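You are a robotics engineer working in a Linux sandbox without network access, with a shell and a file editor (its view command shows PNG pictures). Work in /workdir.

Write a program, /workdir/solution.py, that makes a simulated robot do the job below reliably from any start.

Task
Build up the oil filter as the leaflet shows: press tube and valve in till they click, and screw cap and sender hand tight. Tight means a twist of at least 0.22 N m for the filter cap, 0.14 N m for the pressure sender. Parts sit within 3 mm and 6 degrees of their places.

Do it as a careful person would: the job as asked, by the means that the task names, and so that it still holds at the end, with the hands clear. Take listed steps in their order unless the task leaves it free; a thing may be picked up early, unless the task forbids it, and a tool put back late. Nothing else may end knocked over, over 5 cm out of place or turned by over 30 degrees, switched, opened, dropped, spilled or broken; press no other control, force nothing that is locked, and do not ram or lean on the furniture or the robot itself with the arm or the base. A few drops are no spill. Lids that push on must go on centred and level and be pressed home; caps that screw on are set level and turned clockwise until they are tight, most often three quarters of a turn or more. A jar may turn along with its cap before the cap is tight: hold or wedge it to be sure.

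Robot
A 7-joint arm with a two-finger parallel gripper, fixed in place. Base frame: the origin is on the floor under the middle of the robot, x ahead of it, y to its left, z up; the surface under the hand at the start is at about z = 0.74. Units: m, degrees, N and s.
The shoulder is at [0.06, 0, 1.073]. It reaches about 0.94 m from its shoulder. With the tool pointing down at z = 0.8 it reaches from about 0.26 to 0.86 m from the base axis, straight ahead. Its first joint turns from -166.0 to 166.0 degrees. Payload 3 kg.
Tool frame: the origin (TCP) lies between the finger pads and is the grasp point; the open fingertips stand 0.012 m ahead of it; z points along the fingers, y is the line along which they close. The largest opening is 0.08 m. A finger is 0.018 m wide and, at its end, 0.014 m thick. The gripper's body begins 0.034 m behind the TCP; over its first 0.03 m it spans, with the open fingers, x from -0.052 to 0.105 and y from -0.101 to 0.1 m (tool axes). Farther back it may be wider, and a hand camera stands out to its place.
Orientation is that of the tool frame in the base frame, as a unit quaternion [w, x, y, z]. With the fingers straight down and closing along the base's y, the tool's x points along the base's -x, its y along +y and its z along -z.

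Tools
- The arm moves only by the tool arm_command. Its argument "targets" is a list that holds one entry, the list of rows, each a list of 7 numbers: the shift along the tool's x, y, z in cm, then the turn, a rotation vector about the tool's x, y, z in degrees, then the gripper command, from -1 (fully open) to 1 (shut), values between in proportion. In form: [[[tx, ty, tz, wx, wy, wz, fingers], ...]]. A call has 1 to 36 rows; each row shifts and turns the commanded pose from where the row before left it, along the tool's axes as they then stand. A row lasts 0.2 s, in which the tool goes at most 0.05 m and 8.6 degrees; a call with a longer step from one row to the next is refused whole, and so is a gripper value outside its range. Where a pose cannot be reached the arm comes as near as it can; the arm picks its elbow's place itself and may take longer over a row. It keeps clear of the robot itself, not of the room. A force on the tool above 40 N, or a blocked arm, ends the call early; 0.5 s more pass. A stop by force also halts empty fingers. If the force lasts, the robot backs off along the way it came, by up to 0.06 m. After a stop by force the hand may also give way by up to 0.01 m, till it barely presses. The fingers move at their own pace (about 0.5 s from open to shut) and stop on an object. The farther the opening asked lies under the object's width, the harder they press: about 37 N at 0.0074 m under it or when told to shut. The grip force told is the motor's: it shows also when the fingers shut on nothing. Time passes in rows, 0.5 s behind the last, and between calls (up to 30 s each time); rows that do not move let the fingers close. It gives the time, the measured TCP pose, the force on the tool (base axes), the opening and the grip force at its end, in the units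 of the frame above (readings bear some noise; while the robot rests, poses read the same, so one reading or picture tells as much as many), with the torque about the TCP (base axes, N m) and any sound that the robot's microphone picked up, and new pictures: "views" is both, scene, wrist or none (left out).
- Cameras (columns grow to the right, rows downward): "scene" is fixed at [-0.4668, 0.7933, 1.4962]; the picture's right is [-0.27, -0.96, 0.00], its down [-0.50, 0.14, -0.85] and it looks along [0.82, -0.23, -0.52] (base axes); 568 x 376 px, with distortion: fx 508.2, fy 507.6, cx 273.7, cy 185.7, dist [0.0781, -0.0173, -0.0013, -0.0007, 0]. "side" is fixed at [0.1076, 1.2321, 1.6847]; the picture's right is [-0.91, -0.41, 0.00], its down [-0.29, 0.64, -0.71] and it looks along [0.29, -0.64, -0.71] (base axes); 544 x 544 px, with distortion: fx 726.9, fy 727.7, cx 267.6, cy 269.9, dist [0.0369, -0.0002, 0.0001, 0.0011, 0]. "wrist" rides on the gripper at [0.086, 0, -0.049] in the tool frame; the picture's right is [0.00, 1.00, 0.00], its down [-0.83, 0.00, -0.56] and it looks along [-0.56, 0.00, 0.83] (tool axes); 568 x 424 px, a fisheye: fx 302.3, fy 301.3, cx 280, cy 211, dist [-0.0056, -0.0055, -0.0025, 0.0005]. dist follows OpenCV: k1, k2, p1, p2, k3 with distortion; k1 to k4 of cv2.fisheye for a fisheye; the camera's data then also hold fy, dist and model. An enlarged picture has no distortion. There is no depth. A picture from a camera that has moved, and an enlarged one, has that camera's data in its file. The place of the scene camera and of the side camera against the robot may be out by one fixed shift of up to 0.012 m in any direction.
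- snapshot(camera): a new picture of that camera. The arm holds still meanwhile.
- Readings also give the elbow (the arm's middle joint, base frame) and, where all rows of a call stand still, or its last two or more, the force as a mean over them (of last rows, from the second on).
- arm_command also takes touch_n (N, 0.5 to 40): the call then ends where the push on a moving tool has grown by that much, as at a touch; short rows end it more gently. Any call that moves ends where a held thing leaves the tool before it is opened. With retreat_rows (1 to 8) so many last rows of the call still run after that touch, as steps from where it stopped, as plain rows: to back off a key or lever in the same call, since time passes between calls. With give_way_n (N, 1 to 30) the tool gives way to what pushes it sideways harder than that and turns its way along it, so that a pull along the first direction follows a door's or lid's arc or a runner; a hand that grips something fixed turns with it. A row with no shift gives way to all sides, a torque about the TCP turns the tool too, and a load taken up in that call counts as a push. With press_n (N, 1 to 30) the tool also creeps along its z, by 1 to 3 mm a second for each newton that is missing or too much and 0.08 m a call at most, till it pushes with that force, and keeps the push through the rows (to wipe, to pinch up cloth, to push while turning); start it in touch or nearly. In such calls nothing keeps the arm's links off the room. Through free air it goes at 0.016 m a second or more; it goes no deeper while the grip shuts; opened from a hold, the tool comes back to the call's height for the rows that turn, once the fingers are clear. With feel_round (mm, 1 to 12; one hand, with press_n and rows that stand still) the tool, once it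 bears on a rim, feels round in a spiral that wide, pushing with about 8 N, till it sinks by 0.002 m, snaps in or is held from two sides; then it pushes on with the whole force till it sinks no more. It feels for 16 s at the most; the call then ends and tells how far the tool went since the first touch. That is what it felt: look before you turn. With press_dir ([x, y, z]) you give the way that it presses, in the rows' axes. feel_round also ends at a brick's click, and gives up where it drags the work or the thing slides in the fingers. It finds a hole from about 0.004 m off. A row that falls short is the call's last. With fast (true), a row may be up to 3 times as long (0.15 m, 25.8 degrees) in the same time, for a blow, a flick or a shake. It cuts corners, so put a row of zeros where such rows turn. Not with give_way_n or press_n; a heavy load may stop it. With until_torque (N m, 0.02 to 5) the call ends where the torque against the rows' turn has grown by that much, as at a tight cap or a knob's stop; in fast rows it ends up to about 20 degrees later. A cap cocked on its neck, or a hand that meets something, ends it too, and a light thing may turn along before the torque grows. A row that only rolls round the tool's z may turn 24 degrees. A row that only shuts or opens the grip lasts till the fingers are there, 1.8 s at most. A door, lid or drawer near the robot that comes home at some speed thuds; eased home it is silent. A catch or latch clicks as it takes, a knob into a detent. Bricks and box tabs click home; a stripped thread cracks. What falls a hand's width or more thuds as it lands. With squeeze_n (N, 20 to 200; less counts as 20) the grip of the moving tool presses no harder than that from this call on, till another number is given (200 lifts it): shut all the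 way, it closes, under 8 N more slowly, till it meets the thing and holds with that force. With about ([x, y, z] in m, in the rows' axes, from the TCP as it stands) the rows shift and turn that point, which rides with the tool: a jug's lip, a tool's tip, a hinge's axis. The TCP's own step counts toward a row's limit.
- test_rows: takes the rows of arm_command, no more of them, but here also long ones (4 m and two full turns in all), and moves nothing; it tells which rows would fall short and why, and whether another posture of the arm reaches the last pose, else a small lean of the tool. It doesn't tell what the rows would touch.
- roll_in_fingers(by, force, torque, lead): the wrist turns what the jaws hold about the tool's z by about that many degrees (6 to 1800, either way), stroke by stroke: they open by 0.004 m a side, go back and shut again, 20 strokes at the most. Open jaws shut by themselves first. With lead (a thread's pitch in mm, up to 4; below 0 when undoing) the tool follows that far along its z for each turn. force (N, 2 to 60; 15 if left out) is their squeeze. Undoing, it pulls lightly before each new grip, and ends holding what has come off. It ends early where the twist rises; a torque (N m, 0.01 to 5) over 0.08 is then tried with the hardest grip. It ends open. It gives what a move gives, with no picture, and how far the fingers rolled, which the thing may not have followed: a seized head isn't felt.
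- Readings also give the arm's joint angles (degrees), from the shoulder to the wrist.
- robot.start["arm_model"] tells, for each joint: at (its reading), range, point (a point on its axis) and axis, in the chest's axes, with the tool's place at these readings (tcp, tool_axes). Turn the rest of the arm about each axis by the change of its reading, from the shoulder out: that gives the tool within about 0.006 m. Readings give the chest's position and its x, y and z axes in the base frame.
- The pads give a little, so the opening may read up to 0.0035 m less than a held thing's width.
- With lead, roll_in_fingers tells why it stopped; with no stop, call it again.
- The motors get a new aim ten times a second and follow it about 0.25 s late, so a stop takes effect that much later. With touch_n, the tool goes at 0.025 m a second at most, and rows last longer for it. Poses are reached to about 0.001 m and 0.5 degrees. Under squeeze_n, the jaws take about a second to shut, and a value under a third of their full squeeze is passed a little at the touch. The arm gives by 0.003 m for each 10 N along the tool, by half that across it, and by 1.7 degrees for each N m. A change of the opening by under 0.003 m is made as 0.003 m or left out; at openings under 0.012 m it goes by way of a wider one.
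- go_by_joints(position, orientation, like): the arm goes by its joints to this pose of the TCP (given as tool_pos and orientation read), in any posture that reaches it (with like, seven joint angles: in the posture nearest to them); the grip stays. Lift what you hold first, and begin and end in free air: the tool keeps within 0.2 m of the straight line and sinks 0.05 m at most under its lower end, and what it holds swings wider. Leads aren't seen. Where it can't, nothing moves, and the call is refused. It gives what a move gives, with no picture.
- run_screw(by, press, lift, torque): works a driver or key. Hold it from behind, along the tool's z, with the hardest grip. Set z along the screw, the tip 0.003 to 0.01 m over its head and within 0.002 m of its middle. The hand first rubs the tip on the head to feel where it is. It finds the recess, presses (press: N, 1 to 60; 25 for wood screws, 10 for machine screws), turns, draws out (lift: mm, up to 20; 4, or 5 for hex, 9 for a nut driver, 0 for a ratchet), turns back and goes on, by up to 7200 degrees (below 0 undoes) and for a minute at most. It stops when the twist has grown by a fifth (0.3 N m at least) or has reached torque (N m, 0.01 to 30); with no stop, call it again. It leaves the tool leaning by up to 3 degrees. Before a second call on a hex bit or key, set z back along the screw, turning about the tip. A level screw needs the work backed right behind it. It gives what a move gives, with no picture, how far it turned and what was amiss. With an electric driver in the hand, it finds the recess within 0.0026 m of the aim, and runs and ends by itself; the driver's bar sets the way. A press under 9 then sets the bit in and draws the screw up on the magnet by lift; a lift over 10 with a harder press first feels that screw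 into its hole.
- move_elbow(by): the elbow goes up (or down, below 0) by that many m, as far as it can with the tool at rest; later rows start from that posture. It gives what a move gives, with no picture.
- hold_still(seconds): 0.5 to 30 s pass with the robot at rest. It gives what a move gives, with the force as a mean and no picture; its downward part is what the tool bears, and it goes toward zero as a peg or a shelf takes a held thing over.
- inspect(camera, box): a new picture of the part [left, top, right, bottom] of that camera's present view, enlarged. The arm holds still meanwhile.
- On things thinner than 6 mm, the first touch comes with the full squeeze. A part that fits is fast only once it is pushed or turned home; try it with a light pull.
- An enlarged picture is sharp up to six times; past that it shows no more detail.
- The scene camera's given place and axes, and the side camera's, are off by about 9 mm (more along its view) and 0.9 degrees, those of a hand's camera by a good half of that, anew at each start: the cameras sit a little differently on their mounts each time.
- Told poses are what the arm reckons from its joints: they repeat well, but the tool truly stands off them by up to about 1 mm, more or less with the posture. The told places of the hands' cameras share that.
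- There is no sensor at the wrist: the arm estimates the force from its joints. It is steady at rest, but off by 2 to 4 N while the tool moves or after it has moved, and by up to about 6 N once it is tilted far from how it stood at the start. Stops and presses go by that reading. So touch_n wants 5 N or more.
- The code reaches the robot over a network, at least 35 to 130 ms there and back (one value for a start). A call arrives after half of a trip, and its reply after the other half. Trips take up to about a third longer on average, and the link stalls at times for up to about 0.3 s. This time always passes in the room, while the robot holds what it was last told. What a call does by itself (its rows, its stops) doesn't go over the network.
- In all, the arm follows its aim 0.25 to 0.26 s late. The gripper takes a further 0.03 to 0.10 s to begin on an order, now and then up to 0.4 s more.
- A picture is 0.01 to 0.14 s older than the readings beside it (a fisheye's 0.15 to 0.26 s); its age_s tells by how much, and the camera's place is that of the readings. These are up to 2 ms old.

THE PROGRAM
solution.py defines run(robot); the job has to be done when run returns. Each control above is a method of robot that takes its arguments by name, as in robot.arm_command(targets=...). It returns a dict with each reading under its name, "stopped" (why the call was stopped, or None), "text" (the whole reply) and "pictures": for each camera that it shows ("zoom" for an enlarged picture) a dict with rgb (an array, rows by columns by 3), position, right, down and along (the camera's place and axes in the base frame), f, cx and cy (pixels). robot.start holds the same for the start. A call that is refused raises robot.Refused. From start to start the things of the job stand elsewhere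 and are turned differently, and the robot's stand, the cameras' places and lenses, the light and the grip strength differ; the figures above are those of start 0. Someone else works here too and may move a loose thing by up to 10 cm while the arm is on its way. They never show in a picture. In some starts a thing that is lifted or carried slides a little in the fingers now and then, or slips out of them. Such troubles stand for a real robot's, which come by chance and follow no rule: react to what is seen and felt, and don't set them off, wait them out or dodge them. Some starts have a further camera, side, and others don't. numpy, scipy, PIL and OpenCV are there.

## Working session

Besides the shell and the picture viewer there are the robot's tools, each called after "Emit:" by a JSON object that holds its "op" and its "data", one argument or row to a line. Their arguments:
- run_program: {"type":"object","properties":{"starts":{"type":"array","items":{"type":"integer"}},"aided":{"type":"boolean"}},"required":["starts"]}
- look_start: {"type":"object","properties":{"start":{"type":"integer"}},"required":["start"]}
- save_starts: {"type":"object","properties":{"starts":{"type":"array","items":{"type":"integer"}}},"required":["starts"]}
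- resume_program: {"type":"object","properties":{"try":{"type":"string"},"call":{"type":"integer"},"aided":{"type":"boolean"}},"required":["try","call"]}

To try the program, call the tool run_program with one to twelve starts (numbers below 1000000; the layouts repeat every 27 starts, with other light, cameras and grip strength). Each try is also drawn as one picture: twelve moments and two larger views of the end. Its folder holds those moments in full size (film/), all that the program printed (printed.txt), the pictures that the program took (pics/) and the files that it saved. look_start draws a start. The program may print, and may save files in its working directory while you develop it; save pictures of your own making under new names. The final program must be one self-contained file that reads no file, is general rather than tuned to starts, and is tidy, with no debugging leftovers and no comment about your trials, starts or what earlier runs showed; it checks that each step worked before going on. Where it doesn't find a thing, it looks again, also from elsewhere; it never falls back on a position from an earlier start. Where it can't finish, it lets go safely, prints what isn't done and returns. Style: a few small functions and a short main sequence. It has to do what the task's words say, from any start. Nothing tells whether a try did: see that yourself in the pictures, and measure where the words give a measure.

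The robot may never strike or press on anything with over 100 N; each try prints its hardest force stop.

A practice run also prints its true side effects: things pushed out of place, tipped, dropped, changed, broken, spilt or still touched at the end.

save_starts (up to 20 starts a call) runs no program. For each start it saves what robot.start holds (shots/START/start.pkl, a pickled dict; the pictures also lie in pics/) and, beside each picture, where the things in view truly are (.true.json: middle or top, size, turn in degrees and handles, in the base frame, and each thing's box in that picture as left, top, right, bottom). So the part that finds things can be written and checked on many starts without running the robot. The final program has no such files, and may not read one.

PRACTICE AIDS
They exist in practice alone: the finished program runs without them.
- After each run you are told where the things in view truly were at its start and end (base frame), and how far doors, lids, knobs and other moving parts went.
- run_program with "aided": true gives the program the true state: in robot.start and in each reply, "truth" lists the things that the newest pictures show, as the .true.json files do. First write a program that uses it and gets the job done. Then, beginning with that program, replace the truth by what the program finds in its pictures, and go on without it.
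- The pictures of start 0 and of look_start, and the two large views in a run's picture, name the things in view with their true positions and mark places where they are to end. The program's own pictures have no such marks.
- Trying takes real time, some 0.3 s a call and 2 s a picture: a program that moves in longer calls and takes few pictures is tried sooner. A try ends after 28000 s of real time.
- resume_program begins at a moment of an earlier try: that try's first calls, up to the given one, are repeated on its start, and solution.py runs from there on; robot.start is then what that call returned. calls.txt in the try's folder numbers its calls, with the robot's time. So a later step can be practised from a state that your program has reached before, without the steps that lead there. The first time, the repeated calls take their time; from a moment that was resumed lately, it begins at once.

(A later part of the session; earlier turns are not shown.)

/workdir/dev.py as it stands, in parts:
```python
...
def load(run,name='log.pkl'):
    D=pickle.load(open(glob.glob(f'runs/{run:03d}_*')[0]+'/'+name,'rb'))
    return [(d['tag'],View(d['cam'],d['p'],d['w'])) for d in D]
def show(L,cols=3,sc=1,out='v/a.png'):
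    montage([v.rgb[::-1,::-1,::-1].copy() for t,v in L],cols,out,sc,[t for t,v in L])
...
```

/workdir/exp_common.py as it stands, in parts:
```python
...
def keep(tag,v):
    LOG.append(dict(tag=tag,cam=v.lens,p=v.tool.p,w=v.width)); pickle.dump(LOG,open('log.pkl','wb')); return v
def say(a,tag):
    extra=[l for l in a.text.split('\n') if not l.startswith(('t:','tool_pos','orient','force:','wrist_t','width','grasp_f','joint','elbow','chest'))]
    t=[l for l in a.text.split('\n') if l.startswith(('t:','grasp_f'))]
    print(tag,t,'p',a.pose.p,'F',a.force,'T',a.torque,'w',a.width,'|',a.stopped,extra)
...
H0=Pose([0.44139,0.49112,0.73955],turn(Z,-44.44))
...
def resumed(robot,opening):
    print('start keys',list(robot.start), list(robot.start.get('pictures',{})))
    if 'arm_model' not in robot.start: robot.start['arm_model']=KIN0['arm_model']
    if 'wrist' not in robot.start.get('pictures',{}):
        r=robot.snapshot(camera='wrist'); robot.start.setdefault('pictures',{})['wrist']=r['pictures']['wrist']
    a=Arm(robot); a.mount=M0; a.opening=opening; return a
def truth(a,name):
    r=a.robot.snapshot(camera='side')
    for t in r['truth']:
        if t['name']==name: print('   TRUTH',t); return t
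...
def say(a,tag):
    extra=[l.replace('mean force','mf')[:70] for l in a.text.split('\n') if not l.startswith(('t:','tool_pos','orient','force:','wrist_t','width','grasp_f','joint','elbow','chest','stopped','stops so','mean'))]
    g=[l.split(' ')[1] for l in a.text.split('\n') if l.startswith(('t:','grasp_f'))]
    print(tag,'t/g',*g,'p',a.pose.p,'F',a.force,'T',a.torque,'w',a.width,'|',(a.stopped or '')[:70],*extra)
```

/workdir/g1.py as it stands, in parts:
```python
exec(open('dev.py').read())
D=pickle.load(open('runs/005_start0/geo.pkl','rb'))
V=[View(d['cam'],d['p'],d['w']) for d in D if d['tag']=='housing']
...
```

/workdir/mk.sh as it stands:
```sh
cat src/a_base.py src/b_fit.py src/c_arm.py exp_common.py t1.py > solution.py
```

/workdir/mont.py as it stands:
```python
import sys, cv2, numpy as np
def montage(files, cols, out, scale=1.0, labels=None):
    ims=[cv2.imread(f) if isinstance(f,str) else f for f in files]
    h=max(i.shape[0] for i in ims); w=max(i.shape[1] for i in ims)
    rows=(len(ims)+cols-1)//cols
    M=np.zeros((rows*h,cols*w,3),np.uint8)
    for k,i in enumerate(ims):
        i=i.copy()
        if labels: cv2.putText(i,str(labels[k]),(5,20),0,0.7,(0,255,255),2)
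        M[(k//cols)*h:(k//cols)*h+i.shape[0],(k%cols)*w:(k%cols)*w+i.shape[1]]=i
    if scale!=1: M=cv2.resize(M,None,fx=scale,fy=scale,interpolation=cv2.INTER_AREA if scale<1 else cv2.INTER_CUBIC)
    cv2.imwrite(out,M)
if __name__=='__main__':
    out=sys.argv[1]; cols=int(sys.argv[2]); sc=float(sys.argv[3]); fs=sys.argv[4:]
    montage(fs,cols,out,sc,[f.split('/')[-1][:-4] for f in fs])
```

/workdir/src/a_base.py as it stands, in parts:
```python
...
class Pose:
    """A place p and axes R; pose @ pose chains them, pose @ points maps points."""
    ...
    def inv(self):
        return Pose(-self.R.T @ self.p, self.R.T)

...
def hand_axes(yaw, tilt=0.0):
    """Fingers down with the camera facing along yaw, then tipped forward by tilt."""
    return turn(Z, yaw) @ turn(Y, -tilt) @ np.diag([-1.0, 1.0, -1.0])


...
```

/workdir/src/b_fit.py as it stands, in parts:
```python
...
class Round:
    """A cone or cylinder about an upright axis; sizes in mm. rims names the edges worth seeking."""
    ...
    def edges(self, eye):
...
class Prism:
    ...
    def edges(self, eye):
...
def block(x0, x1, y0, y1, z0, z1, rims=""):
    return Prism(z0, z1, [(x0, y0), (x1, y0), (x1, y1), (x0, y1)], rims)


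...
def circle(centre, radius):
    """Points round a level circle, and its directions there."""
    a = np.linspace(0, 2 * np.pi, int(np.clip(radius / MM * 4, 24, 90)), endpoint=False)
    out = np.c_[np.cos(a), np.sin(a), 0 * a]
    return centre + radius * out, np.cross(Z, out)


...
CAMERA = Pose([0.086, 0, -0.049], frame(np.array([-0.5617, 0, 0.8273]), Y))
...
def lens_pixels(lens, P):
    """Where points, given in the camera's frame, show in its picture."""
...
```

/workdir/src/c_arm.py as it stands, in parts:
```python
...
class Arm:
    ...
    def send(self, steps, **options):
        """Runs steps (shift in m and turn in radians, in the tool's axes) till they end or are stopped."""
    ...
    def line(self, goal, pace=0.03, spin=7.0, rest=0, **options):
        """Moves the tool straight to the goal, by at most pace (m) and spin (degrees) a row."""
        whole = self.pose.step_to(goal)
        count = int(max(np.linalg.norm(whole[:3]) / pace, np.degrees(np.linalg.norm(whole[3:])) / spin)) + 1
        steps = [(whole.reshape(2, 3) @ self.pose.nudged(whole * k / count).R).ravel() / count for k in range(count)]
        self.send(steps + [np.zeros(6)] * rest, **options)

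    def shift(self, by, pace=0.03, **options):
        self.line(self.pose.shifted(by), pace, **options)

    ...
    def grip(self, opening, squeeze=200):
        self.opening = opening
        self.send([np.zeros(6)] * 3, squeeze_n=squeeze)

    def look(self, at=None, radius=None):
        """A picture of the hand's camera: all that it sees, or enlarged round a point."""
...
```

```bash
cd /workdir; cat >> exp_common.py <<'E'
def unload(a):
    for k in range(4):
        if a.force[2]<2.5: break
        a.shift(a.force[2]*0.0005*Z,0.003); say(a,' unload')
def pressin(a):
    for n in (10,16,19,22,24,26,28,30):
        a.send([np.zeros(6)]*5,press_n=n); say(a,'press %d'%n)
        if 'heard' in a.text: break
    unload(a)
def need(ok):
    if not ok: raise SystemExit('stop')
E
cat > t1.py <<'E'
def run(robot):
    a=resumed(robot,0.08); say(a,'start')
    R=hand_axes(40)
    T=np.array([0.615,0.452,0.82])
    a.grip(0.03); a.line(Pose(T-0.022*Z,R),0.015); a.grip(0,20); say(a,'grip')
    a.shift(0.09*Z,0.01); keep('tube_held',a.look(a.pose.p-0.02*Z,0.05))
    a.line(Pose(H0.p+(0.034+0.052+0.03)*Z,R)); a.line(Pose(H0.p+(0.034+0.052+0.004)*Z,R),0.01); a.grip(0); say(a,'near')
    pressin(a)
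    a.grip(0.03); say(a,'open'); a.shift(0.06*Z,0.01); say(a,'up'); a.grip(0.07); keep('tube_in',a.look(H0.p+0.07*Z,0.06)); need(truth(a,'centre tube')['centre'][2]<0.805)
    E=np.array([0.585,0.54,0.802])
    a.line(Pose(E+0.08*Z,R)); a.line(Pose(E-0.006*Z,R),0.015); say(a,'at el')
    a.grip(0,20); say(a,'grip'); 
    a.shift(0.12*Z,0.015); say(a,'lift'); keep('el_held',a.look(a.pose.p-0.025*Z,0.05))
    a.line(Pose(H0.p+(0.100+0.056+0.006)*Z,R)); say(a,'over'); keep('el_over',a.look(a.pose.p-0.045*Z,0.06))
    a.shift(-0.08*Z,0.004,touch_n=7); say(a,'touch')
    unload(a)
    a.grip(0.06); say(a,'open')
    a.shift(0.06*Z,0.01); say(a,'up'); keep('el_in',a.look(H0.p+0.07*Z,0.06)); need(truth(a,'filter element')['centre'][2]<0.81)
    Vv=np.array([0.365,0.392,0.7615])
    a.line(Pose(Vv+0.12*Z,R)); a.grip(0.04); a.line(Pose(Vv+0.001*Z,R),0.015); say(a,'at valve'); keep('valve_at',a.look(a.pose.p,0.03))
    a.grip(0,20); say(a,'grip'); 
    a.shift(0.12*Z,0.015); say(a,'lift'); keep('valve_held',a.look(a.pose.p-0.01*Z,0.03))
    a.line(Pose(H0.p+(0.098+0.022+0.006)*Z,R)); a.grip(0); say(a,'over'); keep('valve_over',a.look(a.pose.p-0.02*Z,0.03))
    pressin(a)
    a.grip(0.04); say(a,'open')
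    a.shift(0.03*Z,0.01); say(a,'up'); keep('valve_in',a.look(H0.p+0.1*Z,0.04)); truth(a,'bypass valve')
E
sh mk.sh
```

```text
(no output)
```

Emit:
{"op": "resume_program", "data": {
  "try": "007_start0",
  "call": 36,
  "aided": true
}}

```text
start 0: the program ran to its end; ended at 123 s after 53 calls; force stops 0; side effects: none; picture: runs/012_start0/film.png
truly, at the start (base frame, m): filter element middle [0.585, 0.54, 0.771], turned 90.0 degrees; sealing ring middle [0.565, 0.363, 0.766], turned -43.0 degrees; centre tube middle [0.615, 0.452, 0.783], turned -43.0 degrees; bypass valve middle [0.365, 0.392, 0.751], turned -59.0 degrees; filter cap middle [0.366, 0.674, 0.773], turned -95.0 degrees; pressure sender middle [0.635, 0.239, 0.751], turned -2.0 degrees; slim relay middle [0.159, 0.716, 0.763], turned -45.0 degrees; cube relay middle [0.122, 0.753, 0.763], turned -45.0 degrees; cube relay middle [0.199, 0.756, 0.763], turned -45.0 degrees
truly, at the end (base frame, m): filter element middle [0.442, 0.491, 0.807], turned 89.0 degrees; sealing ring middle [0.565, 0.363, 0.766], turned -43.0 degrees; centre tube middle [0.442, 0.491, 0.803], turned -42.0 degrees; bypass valve middle [0.442, 0.491, 0.842], turned -59.0 degrees; filter cap middle [0.366, 0.674, 0.773], turned -95.0 degrees; pressure sender middle [0.635, 0.239, 0.751], turned -2.0 degrees; parts board middle [0.592, 0.392, 0.752], turned -43.0 degrees; leaflet middle [0.685, 0.706, 0.873], turned -45.0 degrees; cube relay middle [0.199, 0.756, 0.763], turned -45.0 degrees; slim relay middle [0.159, 0.716, 0.763], turned -45.0 degrees; fuse puller middle [0.238, 0.795, 0.765], turned -45.0 degrees; relay carrier middle [0.18, 0.774, 0.748], turned -45.0 degrees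; slim relay middle [0.162, 0.793, 0.763], turned -45.0 degrees; cube relay middle [0.122, 0.753, 0.763], turned -45.0 degrees; cube relay middle [0.202, 0.832, 0.763], turned -45.0 degrees
w 0.0178 | 
open t/g 79.1 0.1 p [0.4422 0.4917 0.8179] F [ 1.7 -0.7  0.4] T [ 0.02  0.14 -0.09] w 0.0297 | 
up t/g 80.9 0.1 p [0.4415 0.491  0.8777] F [ 1.5 -0.2 -0.4] T [-0.12  0.06 -0.04] w 0.0297 | 
   TRUTH {'name': 'centre tube', 'centre': [0.442, 0.491, 0.803], 'size': [0.018, 0.018, 0.074], 'yaw': -42.0, 'tilt': 0, 'foot_top_z': [0.766, 0.84]}
at el t/g 86.0 0.0 p [0.5854 0.5404 0.7961] F [ 1.8 -0.7 -0.3] T [-0.05  0.18 -0.18] w 0.0699 | 
grip t/g 88.3 18.7 p [0.5851 0.5405 0.7954] F [1.7 0.  0.1] T [-0.15  0.18 -0.02] w 0.0451 | 
lift t/g 90.8 18.0 p [0.5855 0.5409 0.9157] F [ 2.4 -0.8 -2.5] T [-0.01  0.29 -0.02] w 0.0451 | 
over t/g 92.7 18.1 p [0.441  0.4908 0.9013] F [ 1.7  0.3 -1.6] T [-0.1   0.21 -0.17] w 0.0451 | 
touch t/g 97.2 18.2 p [0.442  0.4915 0.8312] F [ 2.1 -0.1  1.1] T [0.   0.2  0.02] w 0.0451 | stopped in row 19: the force on the tool changed by as much as was ask
open t/g 98.5 0.0 p [0.442  0.4915 0.8312] F [ 2.1 -0.1  0.5] T [-0.01  0.21  0.02] w 0.0602 | 
up t/g 100.2 0.0 p [0.4412 0.4908 0.8909] F [ 1.6 -0.6 -1. ] T [-0.05  0.15  0.  ] w 0.0602 | 
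   TRUTH {'name': 'filter element', 'centre': [0.442, 0.491, 0.807], 'size': [0.046, 0.046, 0.062], 'yaw': 89.0, 'tilt': 0, 'foot_top_z': [0.776, 0.838]}
at valve t/g 105.4 0.0 p [0.3645 0.3922 0.7624] F [ 1.9 -1.  -0.9] T [ 0.09  0.16 -0.02] w 0.0402 | 
grip t/g 107.5 17.1 p [0.3647 0.3924 0.7616] F [ 1.8 -1.  -0.9] T [0.1  0.14 0.01] w 0.0211 | 
lift t/g 109.8 17.6 p [0.3648 0.3919 0.8811] F [ 2.9 -0.6 -1. ] T [0.03 0.23 0.  ] w 0.0211 | 
over t/g 112.6 36.3 p [0.4413 0.4916 0.866 ] F [ 1.8 -1.   0.2] T [ 0.01  0.08 -0.03] w 0.0208 | 
press 10 t/g 114.2 36.2 p [0.4419 0.4918 0.854 ] F [ 1.5 -0.8  8.2] T [ 0.01  0.17 -0.01] w 0.0208 | 
press 16 t/g 115.8 36.2 p [0.442  0.4918 0.8538] F [-0.7 -3.2 14.6] T [-0.04  0.22 -0.01] w 0.0208 | 
press 19 t/g 117.3 36.0 p [0.442  0.4918 0.8538] F [-1.7 -4.4 18.4] T [-0.05  0.22 -0.01] w 0.0208 | 
press 22 t/g 118.9 36.1 p [0.4419 0.4916 0.8529] F [-2.7 -6.  21.2] T [-0.08  0.24  0.07] w 0.0208 |  heard: snap
 unload t/g 120.2 36.1 p [0.4418 0.4915 0.853 ] F [ 2.1 -0.7  1.4] T [-0.05  0.15  0.03] w 0.0208 | 
open t/g 121.6 0.1 p [0.4418 0.4915 0.8529] F [ 2.2 -0.5  0.8] T [0.03 0.17 0.03] w 0.0397 | 
up t/g 122.9 0.0 p [0.4412 0.4914 0.8826] F [ 1.4 -1.1 -0.1] T [ 0.09  0.19 -0.06] w 0.0397 | 
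   TRUTH {'name': 'bypass valve', 'centre': [0.442, 0.491, 0.842], 'size': [0.022, 0.022, 0.022], 'yaw': -59.0, 'tilt': 0, 'foot_top_z': [0.831, 0.853]}
```

```bash
cd /workdir; cat runs/012_start0/printed.txt | sed "s/'size.*'yaw/yaw/" | cut -c1-200 | head -30;  python3 -c "
exec(open('dev.py').read())
L=load(12); show(L,5,0.6)"
```

```text
start keys ['stopped', 'text', 't', 'tool_pos', 'orientation', 'force', 'wrist_torque', 'width', 'grasp_force', 'joint angles', 'elbow', 'chest position', 'chest axes', '2.85 times; it has an f, cx an
start t/g p [0.6153 0.452  0.8796] F [ 0.8 -0.7  0.5] T [-0.01 -0.06 -0.05] w 0.0799 |  2.85 times; it has an f, cx and cy of its own
grip t/g 58.3 18.6 p [0.6149 0.4521 0.7981] F [ 1.3  0.5 -0.4] T [-0.14  0.11 -0.13] w 0.0178 | 
near t/g 65.0 36.7 p [0.4414 0.4907 0.8292] F [ 2.2 -1.1  1.7] T [-0.1   0.21 -0.12] w 0.0178 | 
press 10 t/g 66.5 36.8 p [0.4418 0.4912 0.8195] F [2.7 1.2 2.2] T [ 0.22  0.14 -0.01] w 0.0178 | 
press 16 t/g 68.0 36.9 p [0.4419 0.4917 0.8192] F [ 1.2 -3.3 16.3] T [0.09 0.19 0.06] w 0.0178 | 
press 19 t/g 69.6 37.1 p [0.442  0.492  0.8192] F [ 0.7 -4.3 18.4] T [0.04 0.23 0.05] w 0.0178 | 
press 22 t/g 71.2 37.1 p [0.4421 0.492  0.8191] F [ 1.  -3.  20.3] T [0.06 0.25 0.  ] w 0.0178 | 
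press 24 t/g 72.7 36.7 p [0.4422 0.4921 0.8191] F [ 0.2 -3.7 23.8] T [0.03 0.27 0.01] w 0.0178 | 
press 26 t/g 74.2 37.2 p [0.4425 0.4924 0.8189] F [-0.3 -4.4 25.9] T [0.   0.28 0.01] w 0.0178 | 
press 28 t/g 75.8 36.8 p [0.4423 0.4918 0.818 ] F [-1.5 -5.7 28.2] T [ 0.09  0.15 -0.08] w 0.0178 |  heard: snap
 unload t/g 77.3 36.9 p [0.4422 0.4918 0.818 ] F [5.1 2.3 0.4] T [ 0.22  0.02 -0.1 ] w 0.0178 | 
open t/g 79.1 0.1 p [0.4422 0.4917 0.8179] F [ 1.7 -0.7  0.4] T [ 0.02  0.14 -0.09] w 0.0297 | 
up t/g 80.9 0.1 p [0.4415 0.491  0.8777] F [ 1.5 -0.2 -0.4] T [-0.12  0.06 -0.04] w 0.0297 | 
   TRUTH {'name': 'centre tube', 'centre': [0.442, 0.491, 0.803], yaw': -42.0, 'tilt': 0, 'foot_top_z': [0.766, 0.84]}
at el t/g 86.0 0.0 p [0.5854 0.5404 0.7961] F [ 1.8 -0.7 -0.3] T [-0.05  0.18 -0.18] w 0.0699 | 
grip t/g 88.3 18.7 p [0.5851 0.5405 0.7954] F [1.7 0.  0.1] T [-0.15  0.18 -0.02] w 0.0451 | 
lift t/g 90.8 18.0 p [0.5855 0.5409 0.9157] F [ 2.4 -0.8 -2.5] T [-0.01  0.29 -0.02] w 0.0451 | 
over t/g 92.7 18.1 p [0.441  0.4908 0.9013] F [ 1.7  0.3 -1.6] T [-0.1   0.21 -0.17] w 0.0451 | 
touch t/g 97.2 18.2 p [0.442  0.4915 0.8312] F [ 2.1 -0.1  1.1] T [0.   0.2  0.02] w 0.0451 | stopped in row 19: the force on the tool changed by as much as was ask
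open t/g 98.5 0.0 p [0.442  0.4915 0.8312] F [ 2.1 -0.1  0.5] T [-0.01  0.21  0.02] w 0.0602 | 
up t/g 100.2 0.0 p [0.4412 0.4908 0.8909] F [ 1.6 -0.6 -1. ] T [-0.05  0.15  0.  ] w 0.0602 | 
   TRUTH {'name': 'filter element', 'centre': [0.442, 0.491, 0.807], yaw': 89.0, 'tilt': 0, 'foot_top_z': [0.776, 0.838]}
at valve t/g 105.4 0.0 p [0.3645 0.3922 0.7624] F [ 1.9 -1.  -0.9] T [ 0.09  0.16 -0.02] w 0.0402 | 
grip t/g 107.5 17.1 p [0.3647 0.3924 0.7616] F [ 1.8 -1.  -0.9] T [0.1  0.14 0.01] w 0.0211 | 
lift t/g 109.8 17.6 p [0.3648 0.3919 0.8811] F [ 2.9 -0.6 -1. ] T [0.03 0.23 0.  ] w 0.0211 | 
over t/g 112.6 36.3 p [0.4413 0.4916 0.866 ] F [ 1.8 -1.   0.2] T [ 0.01  0.08 -0.03] w 0.0208 | 
press 10 t/g 114.2 36.2 p [0.4419 0.4918 0.854 ] F [ 1.5 -0.8  8.2] T [ 0.01  0.17 -0.01] w 0.0208 | 
press 16 t/g 115.8 36.2 p [0.442  0.4918 0.8538] F [-0.7 -3.2 14.6] T [-0.04  0.22 -0.01] w 0.0208 | 
press 19 t/g 117.3 36.0 p [0.442  0.4918 0.8538] F [-1.7 -4.4 18.4] T [-0.05  0.22 -0.01] w 0.0208 | 
```

View /workdir/v/a.png

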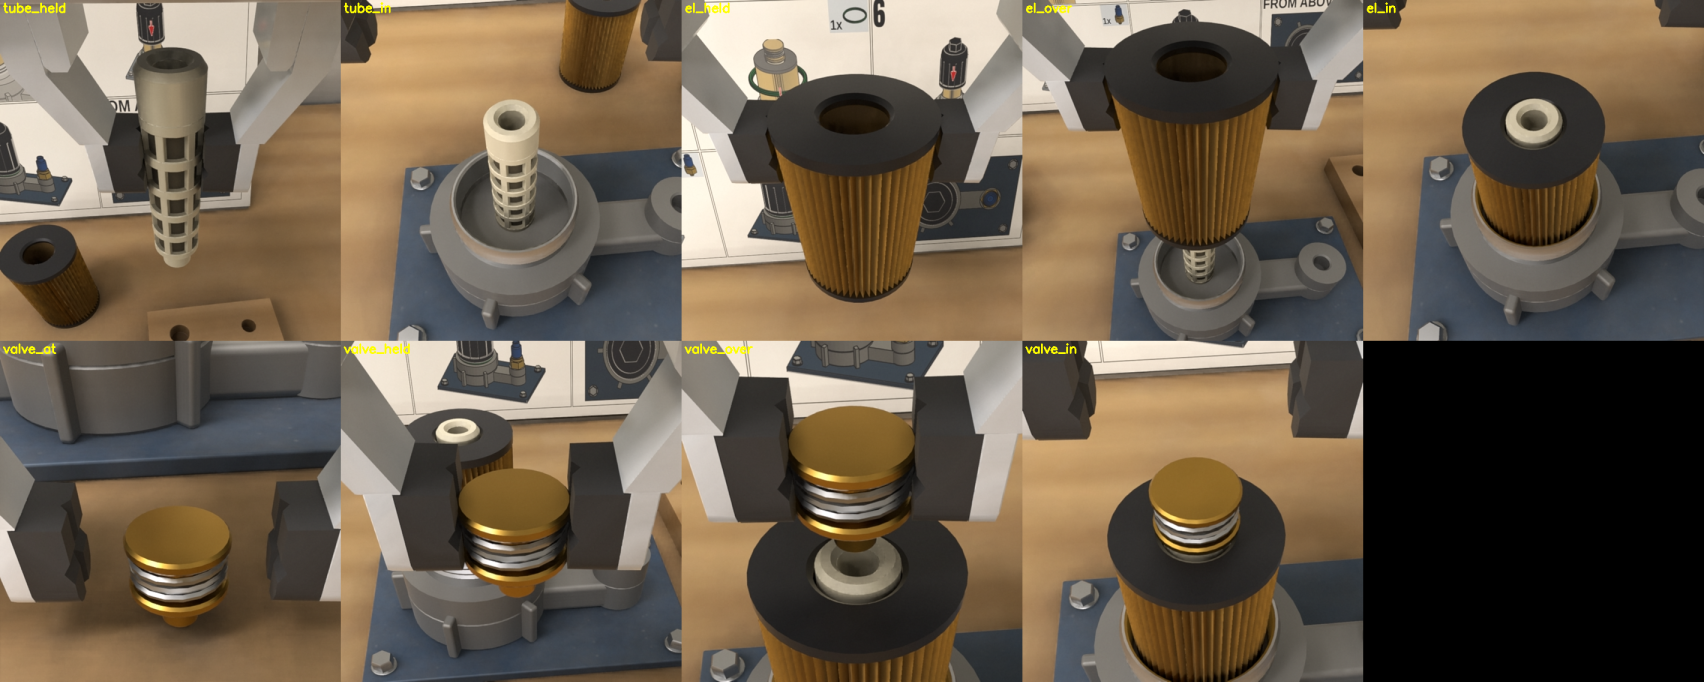

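```bash
cd /workdir; cat > g2.py <<'E'
exec(open('dev.py').read())
D=[d for d in pickle.load(open('runs/005_start0/geo.pkl','rb')) if d['tag']=='hand']
class FV(View):
    def __init__(s,d):
        c=d['cam']; s.lens=c; s.rgb=c['rgb']; s.width=0.08
        s.cam=Pose(c['position'],np.column_stack([c['right'],c['down'],c['along']]))
        w,x,y,z=d['q']; s.hand=Pose(d['p'],Rotation.from_quat([x,y,z,w]).as_matrix())
        s.soft=cv2.GaussianBlur(np.log(s.rgb.astype(np.float32)+25),(0,0),0.9)
# hand-picked points are replaced by an overlay that is adjusted by eye
def wire(im,v,shape,pose,off,sc,col=(0,0,255)):
    for pc in shape:
        for P,T in pc.edges(pose.inv@v.cam.p):
            for u in lens_pixels(v.lens,v.cam.inv@(pose@P))+off:
                cv2.circle(im,tuple(int(round(c*8)) for c in (u+0.5)*sc-0.5),6,col,-1,cv2.LINE_AA,3)
ims=[]
import sys
for k,off in ((11,OFF:=np.array([float(sys.argv[1]),float(sys.argv[2])])),(7,OFF),(1,OFF),(9,OFF)):
    v=FV(D[k]); sc=1.7; im=cv2.resize(v.rgb[...,::-1],None,fx=sc,fy=sc,interpolation=cv2.INTER_CUBIC)
    wire(im,v,[block(-9,9,40,54,-8,12,'01s'),block(-9,9,-54,-40,-8,12,'01s')],v.hand,off,sc,(0,255,0))
    wire(im,v,[block(-18,18,-100,100,-36,-34,'1'),block(-52,-27,-15,15,-82,-44,'01s'),Round(-150,-108,44,rims='1')],v.hand,off,sc)
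    wire(im,v,[block(-12.5,12.5,-12.5,12.5,-26,-1,'01s')],v.hand@CAMERA,off,sc,(255,0,0))
    ims.append(im)
montage(ims,2,'v/a.png')
E
python3 g2.py 0 0
```

```text
(no output)
```

View /workdir/v/a.png

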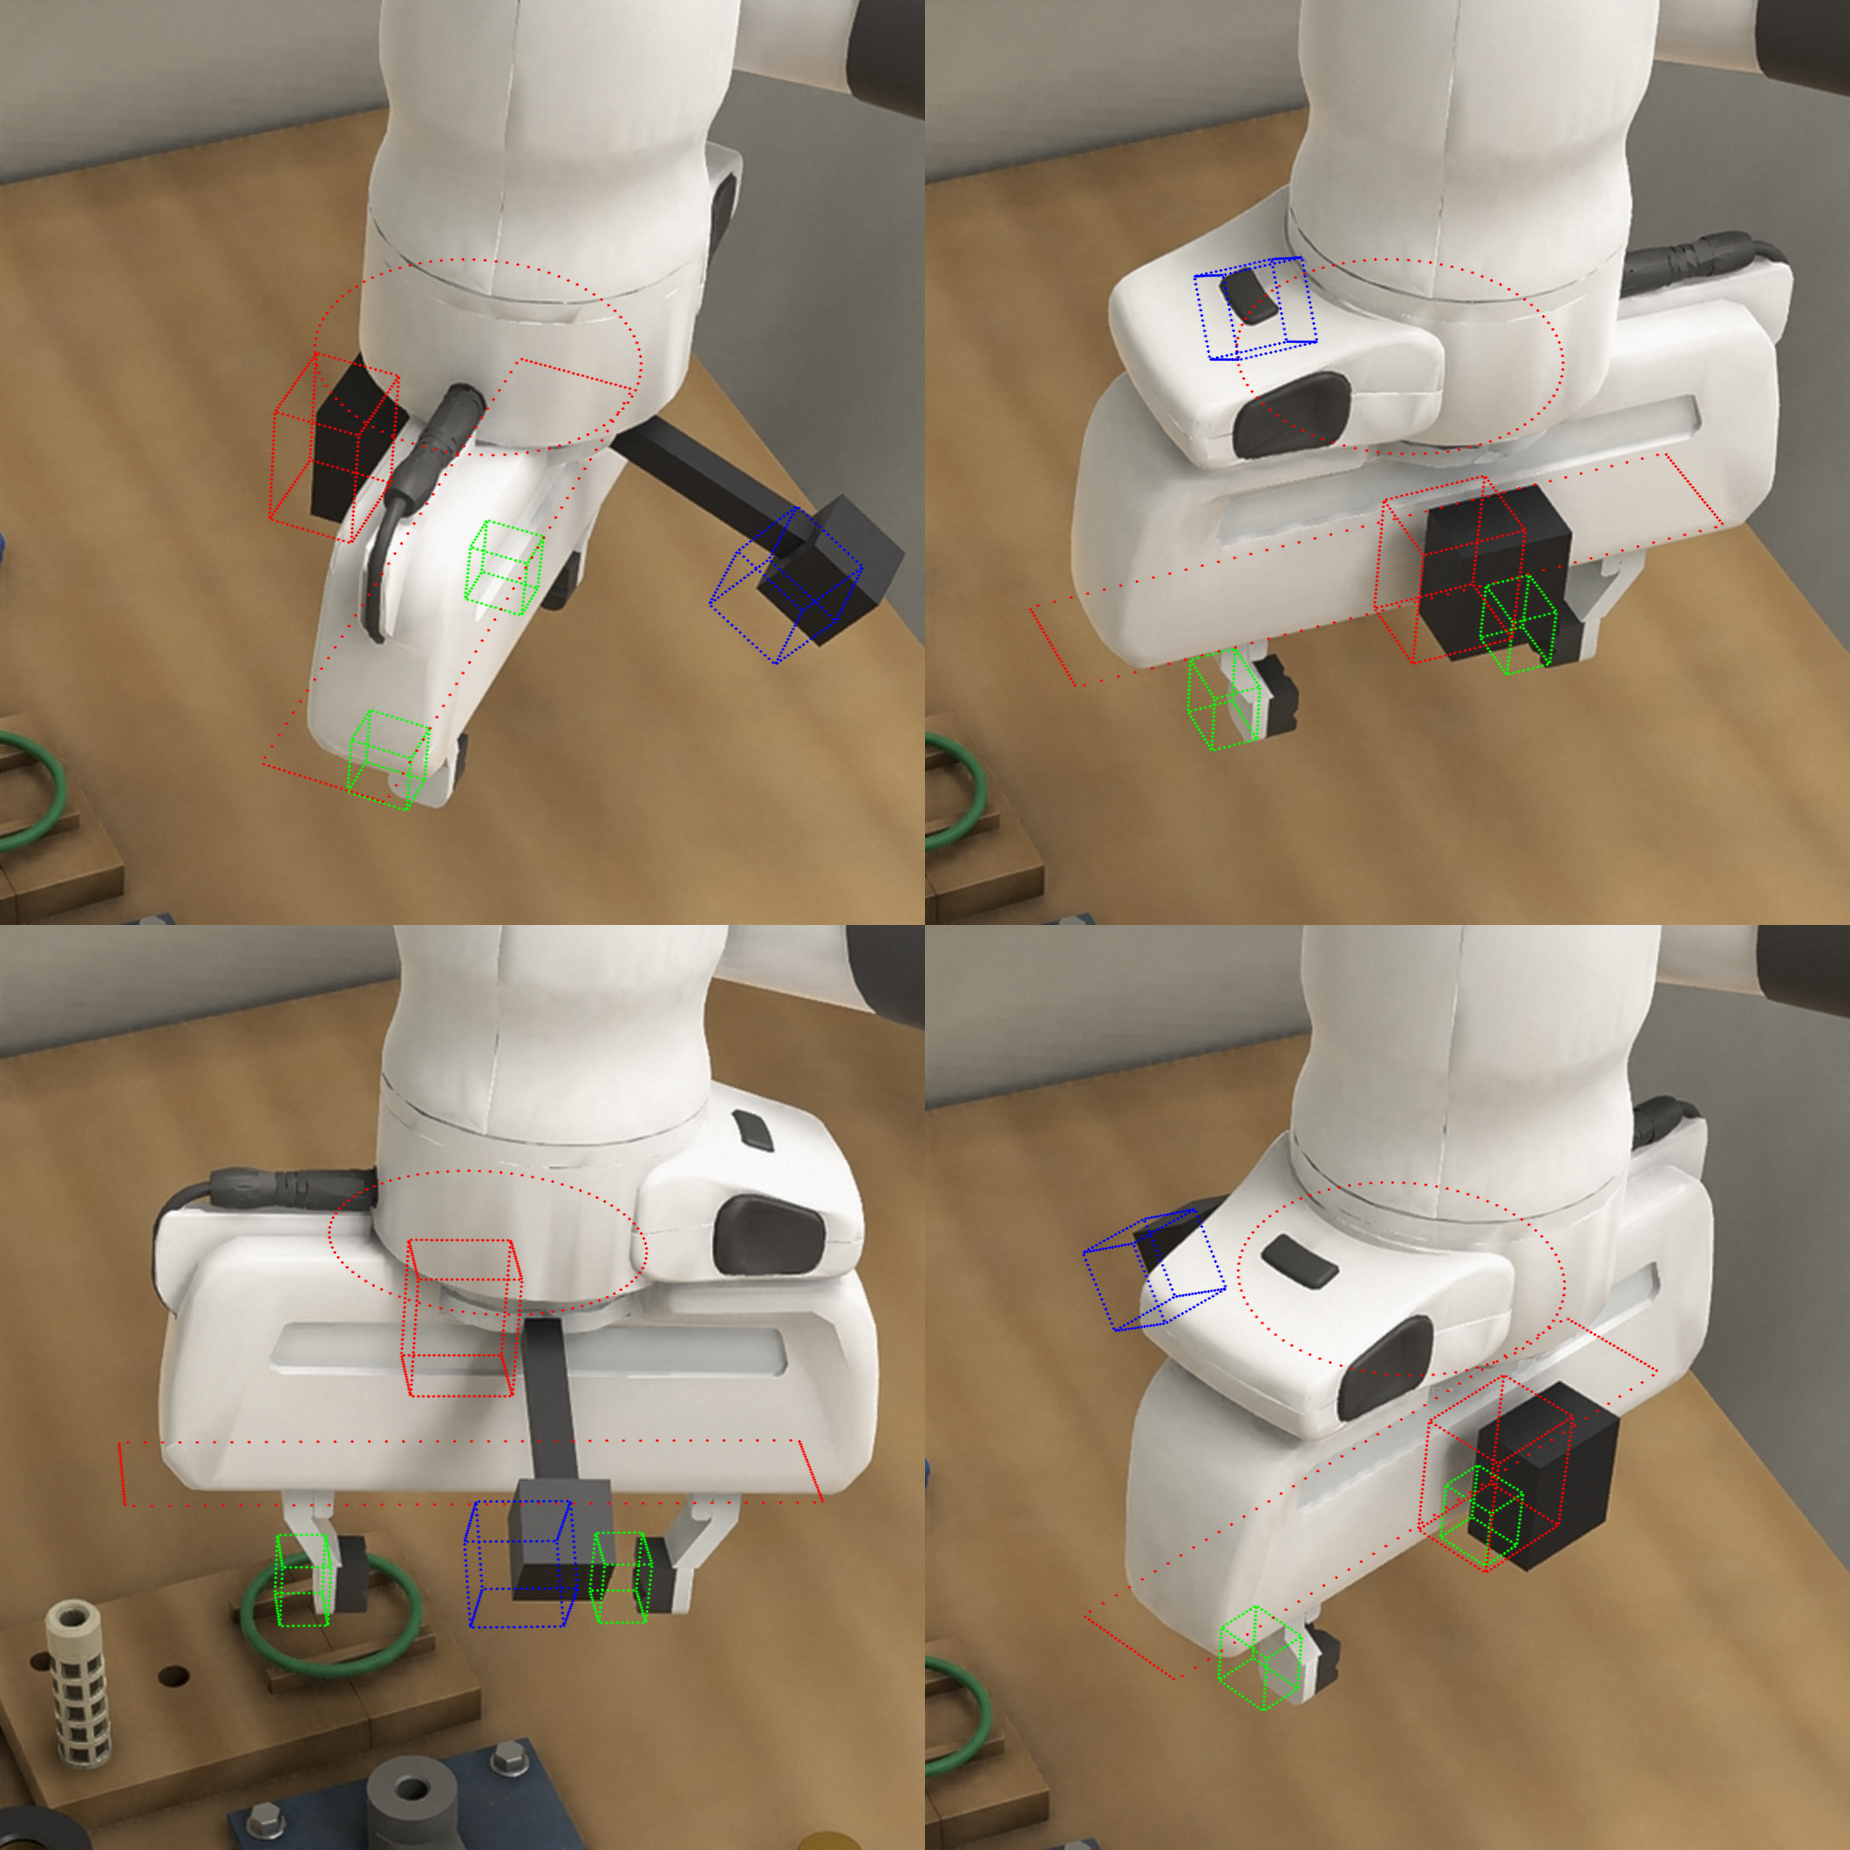

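```bash
cd /workdir; tail -2 runs/012_start0/calls.txt; cat > t1.py <<'E'
def run(robot):
    a=resumed(robot,0.04); say(a,'start')
    R=hand_axes(47)
    G=np.array([0.565,0.363,0.766])
    a.grip(0.08); a.line(Pose(G+0.12*Z,R)); a.line(Pose(G+0.007*Z,R),0.015); say(a,'at'); keep('at',a.look(a.pose.p-0.007*Z,0.05))
    for w in (0.066,0.0625,0.059):
        a.grip(w,20); say(a,'grip %g'%w); keep('grip',a.look(a.pose.p-0.007*Z,0.05))
    a.shift(0.12*Z,0.015); say(a,'lift'); keep('held',a.look(a.pose.p-0.007*Z,0.05)); truth(a,'sealing ring')
    a.line(Pose(H0.p+0.14*Z,R)); a.line(Pose(H0.p+0.083*Z,R),0.006); say(a,'low'); keep('low',a.look(a.pose.p-0.007*Z,0.05)); truth(a,'sealing ring')
    a.grip(0.07); say(a,'open'); keep('open',a.look(a.pose.p-0.03*Z,0.05))
    a.shift(0.06*Z,0.015); keep('up',a.look(H0.p+0.05*Z,0.06)); truth(a,'sealing ring')
E
sh mk.sh
```

```text
88 123.0 s inspect
89 123.1 s snapshot
```

Emit:
{"op": "resume_program", "data": {
  "try": "012_start0",
  "call": 89,
  "aided": true
}}

```text
start 0: the program ran to its end; ended at 143 s after 23 calls; force stops 0; side effects: none; picture: runs/013_start0/film.png
truly, at the start (base frame, m): filter element middle [0.585, 0.54, 0.771], turned 90.0 degrees; sealing ring middle [0.565, 0.363, 0.766], turned -43.0 degrees; centre tube middle [0.615, 0.452, 0.783], turned -43.0 degrees; bypass valve middle [0.365, 0.392, 0.751], turned -59.0 degrees; filter cap middle [0.366, 0.674, 0.773], turned -95.0 degrees; pressure sender middle [0.635, 0.239, 0.751], turned -2.0 degrees; slim relay middle [0.159, 0.716, 0.763], turned -45.0 degrees; cube relay middle [0.122, 0.753, 0.763], turned -45.0 degrees; cube relay middle [0.199, 0.756, 0.763], turned -45.0 degrees
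truly, at the end (base frame, m): filter element middle [0.442, 0.491, 0.807], turned 89.0 degrees; sealing ring middle [0.565, 0.363, 0.766], turned -43.0 degrees; centre tube middle [0.442, 0.491, 0.803], turned -42.0 degrees; bypass valve middle [0.442, 0.491, 0.842], turned -59.0 degrees; filter cap middle [0.366, 0.674, 0.773], turned -95.0 degrees; pressure sender middle [0.635, 0.239, 0.751], turned -2.0 degrees; parts board middle [0.592, 0.392, 0.752], turned -43.0 degrees; leaflet middle [0.685, 0.706, 0.873], turned -45.0 degrees; cube relay middle [0.199, 0.756, 0.763], turned -45.0 degrees; slim relay middle [0.159, 0.716, 0.763], turned -45.0 degrees; fuse puller middle [0.238, 0.795, 0.765], turned -45.0 degrees; relay carrier middle [0.18, 0.774, 0.748], turned -45.0 degrees; slim relay middle [0.162, 0.793, 0.763], turned -45.0 degrees; cube relay middle [0.122, 0.753, 0.763], turned -45.0 degrees; cube relay middle [0.202, 0.832, 0.763], turned -45.0 degrees
start keys ['stopped', 'text', 't', 'tool_pos', 'orientation', 'force', 'wrist_torque', 'width', 'grasp_force', 'joint angles', 'elbow', 'chest position', 'chest axes', 'taken', 'truth', 'pictures', 'arm_model'] ['side']
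start t/g p [0.4414 0.4914 0.8825] F [ 1.5 -1.2  0.1] T [ 0.08  0.2  -0.06] w 0.0397 |  taken
at t/g 128.4 0.0 p [0.5652 0.363  0.7732] F [ 2.1 -1.6  0.8] T [ 0.02  0.2  -0.08] w 0.0797 | 
grip 0.066 t/g 129.8 0.0 p [0.5651 0.363  0.7733] F [ 2.  -1.6  0.6] T [ 0.02  0.2  -0.09] w 0.0656 | 
grip 0.0625 t/g 131.6 1.1 p [0.5651 0.3631 0.7733] F [ 2.  -1.7  0.6] T [ 0.03  0.19 -0.09] w 0.0624 | 
grip 0.059 t/g 133.0 0.8 p [0.5651 0.363  0.7733] F [ 2.  -1.6  0.4] T [ 0.03  0.2  -0.09] w 0.0589 | 
lift t/g 135.4 0.0 p [0.565  0.3634 0.8933] F [ 1.  -0.6 -0.6] T [ 0.04  0.13 -0.15] w 0.0583 | 
   TRUTH {'name': 'sealing ring', 'centre': [0.565, 0.363, 0.766], 'size': [0.064, 0.064, 0.004], 'yaw': -43.0, 'tilt': 0, 'foot_top_z': [0.764, 0.768]}
low t/g 139.9 0.2 p [0.4419 0.4915 0.8229] F [ 1.2 -0.1  1.4] T [-0.08  0.05 -0.12] w 0.0583 | 
   TRUTH {'name': 'sealing ring', 'centre': [0.565, 0.363, 0.766], 'size': [0.064, 0.064, 0.004], 'yaw': -43.0, 'tilt': 0, 'foot_top_z': [0.764, 0.768]}
open t/g 141.4 0.1 p [0.4419 0.4914 0.823 ] F [ 1.1 -0.1  1.3] T [-0.07  0.05 -0.11] w 0.0705 | 
   TRUTH {'name': 'sealing ring', 'centre': [0.565, 0.363, 0.766], 'size': [0.064, 0.064, 0.004], 'yaw': -43.0, 'tilt': 0, 'foot_top_z': [0.764, 0.768]}
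```

```bash
cd /workdir; python3 -c "
exec(open('dev.py').read())
L=load(13); show(L[:5],3,0.9)"
```

```text
(no output)
```

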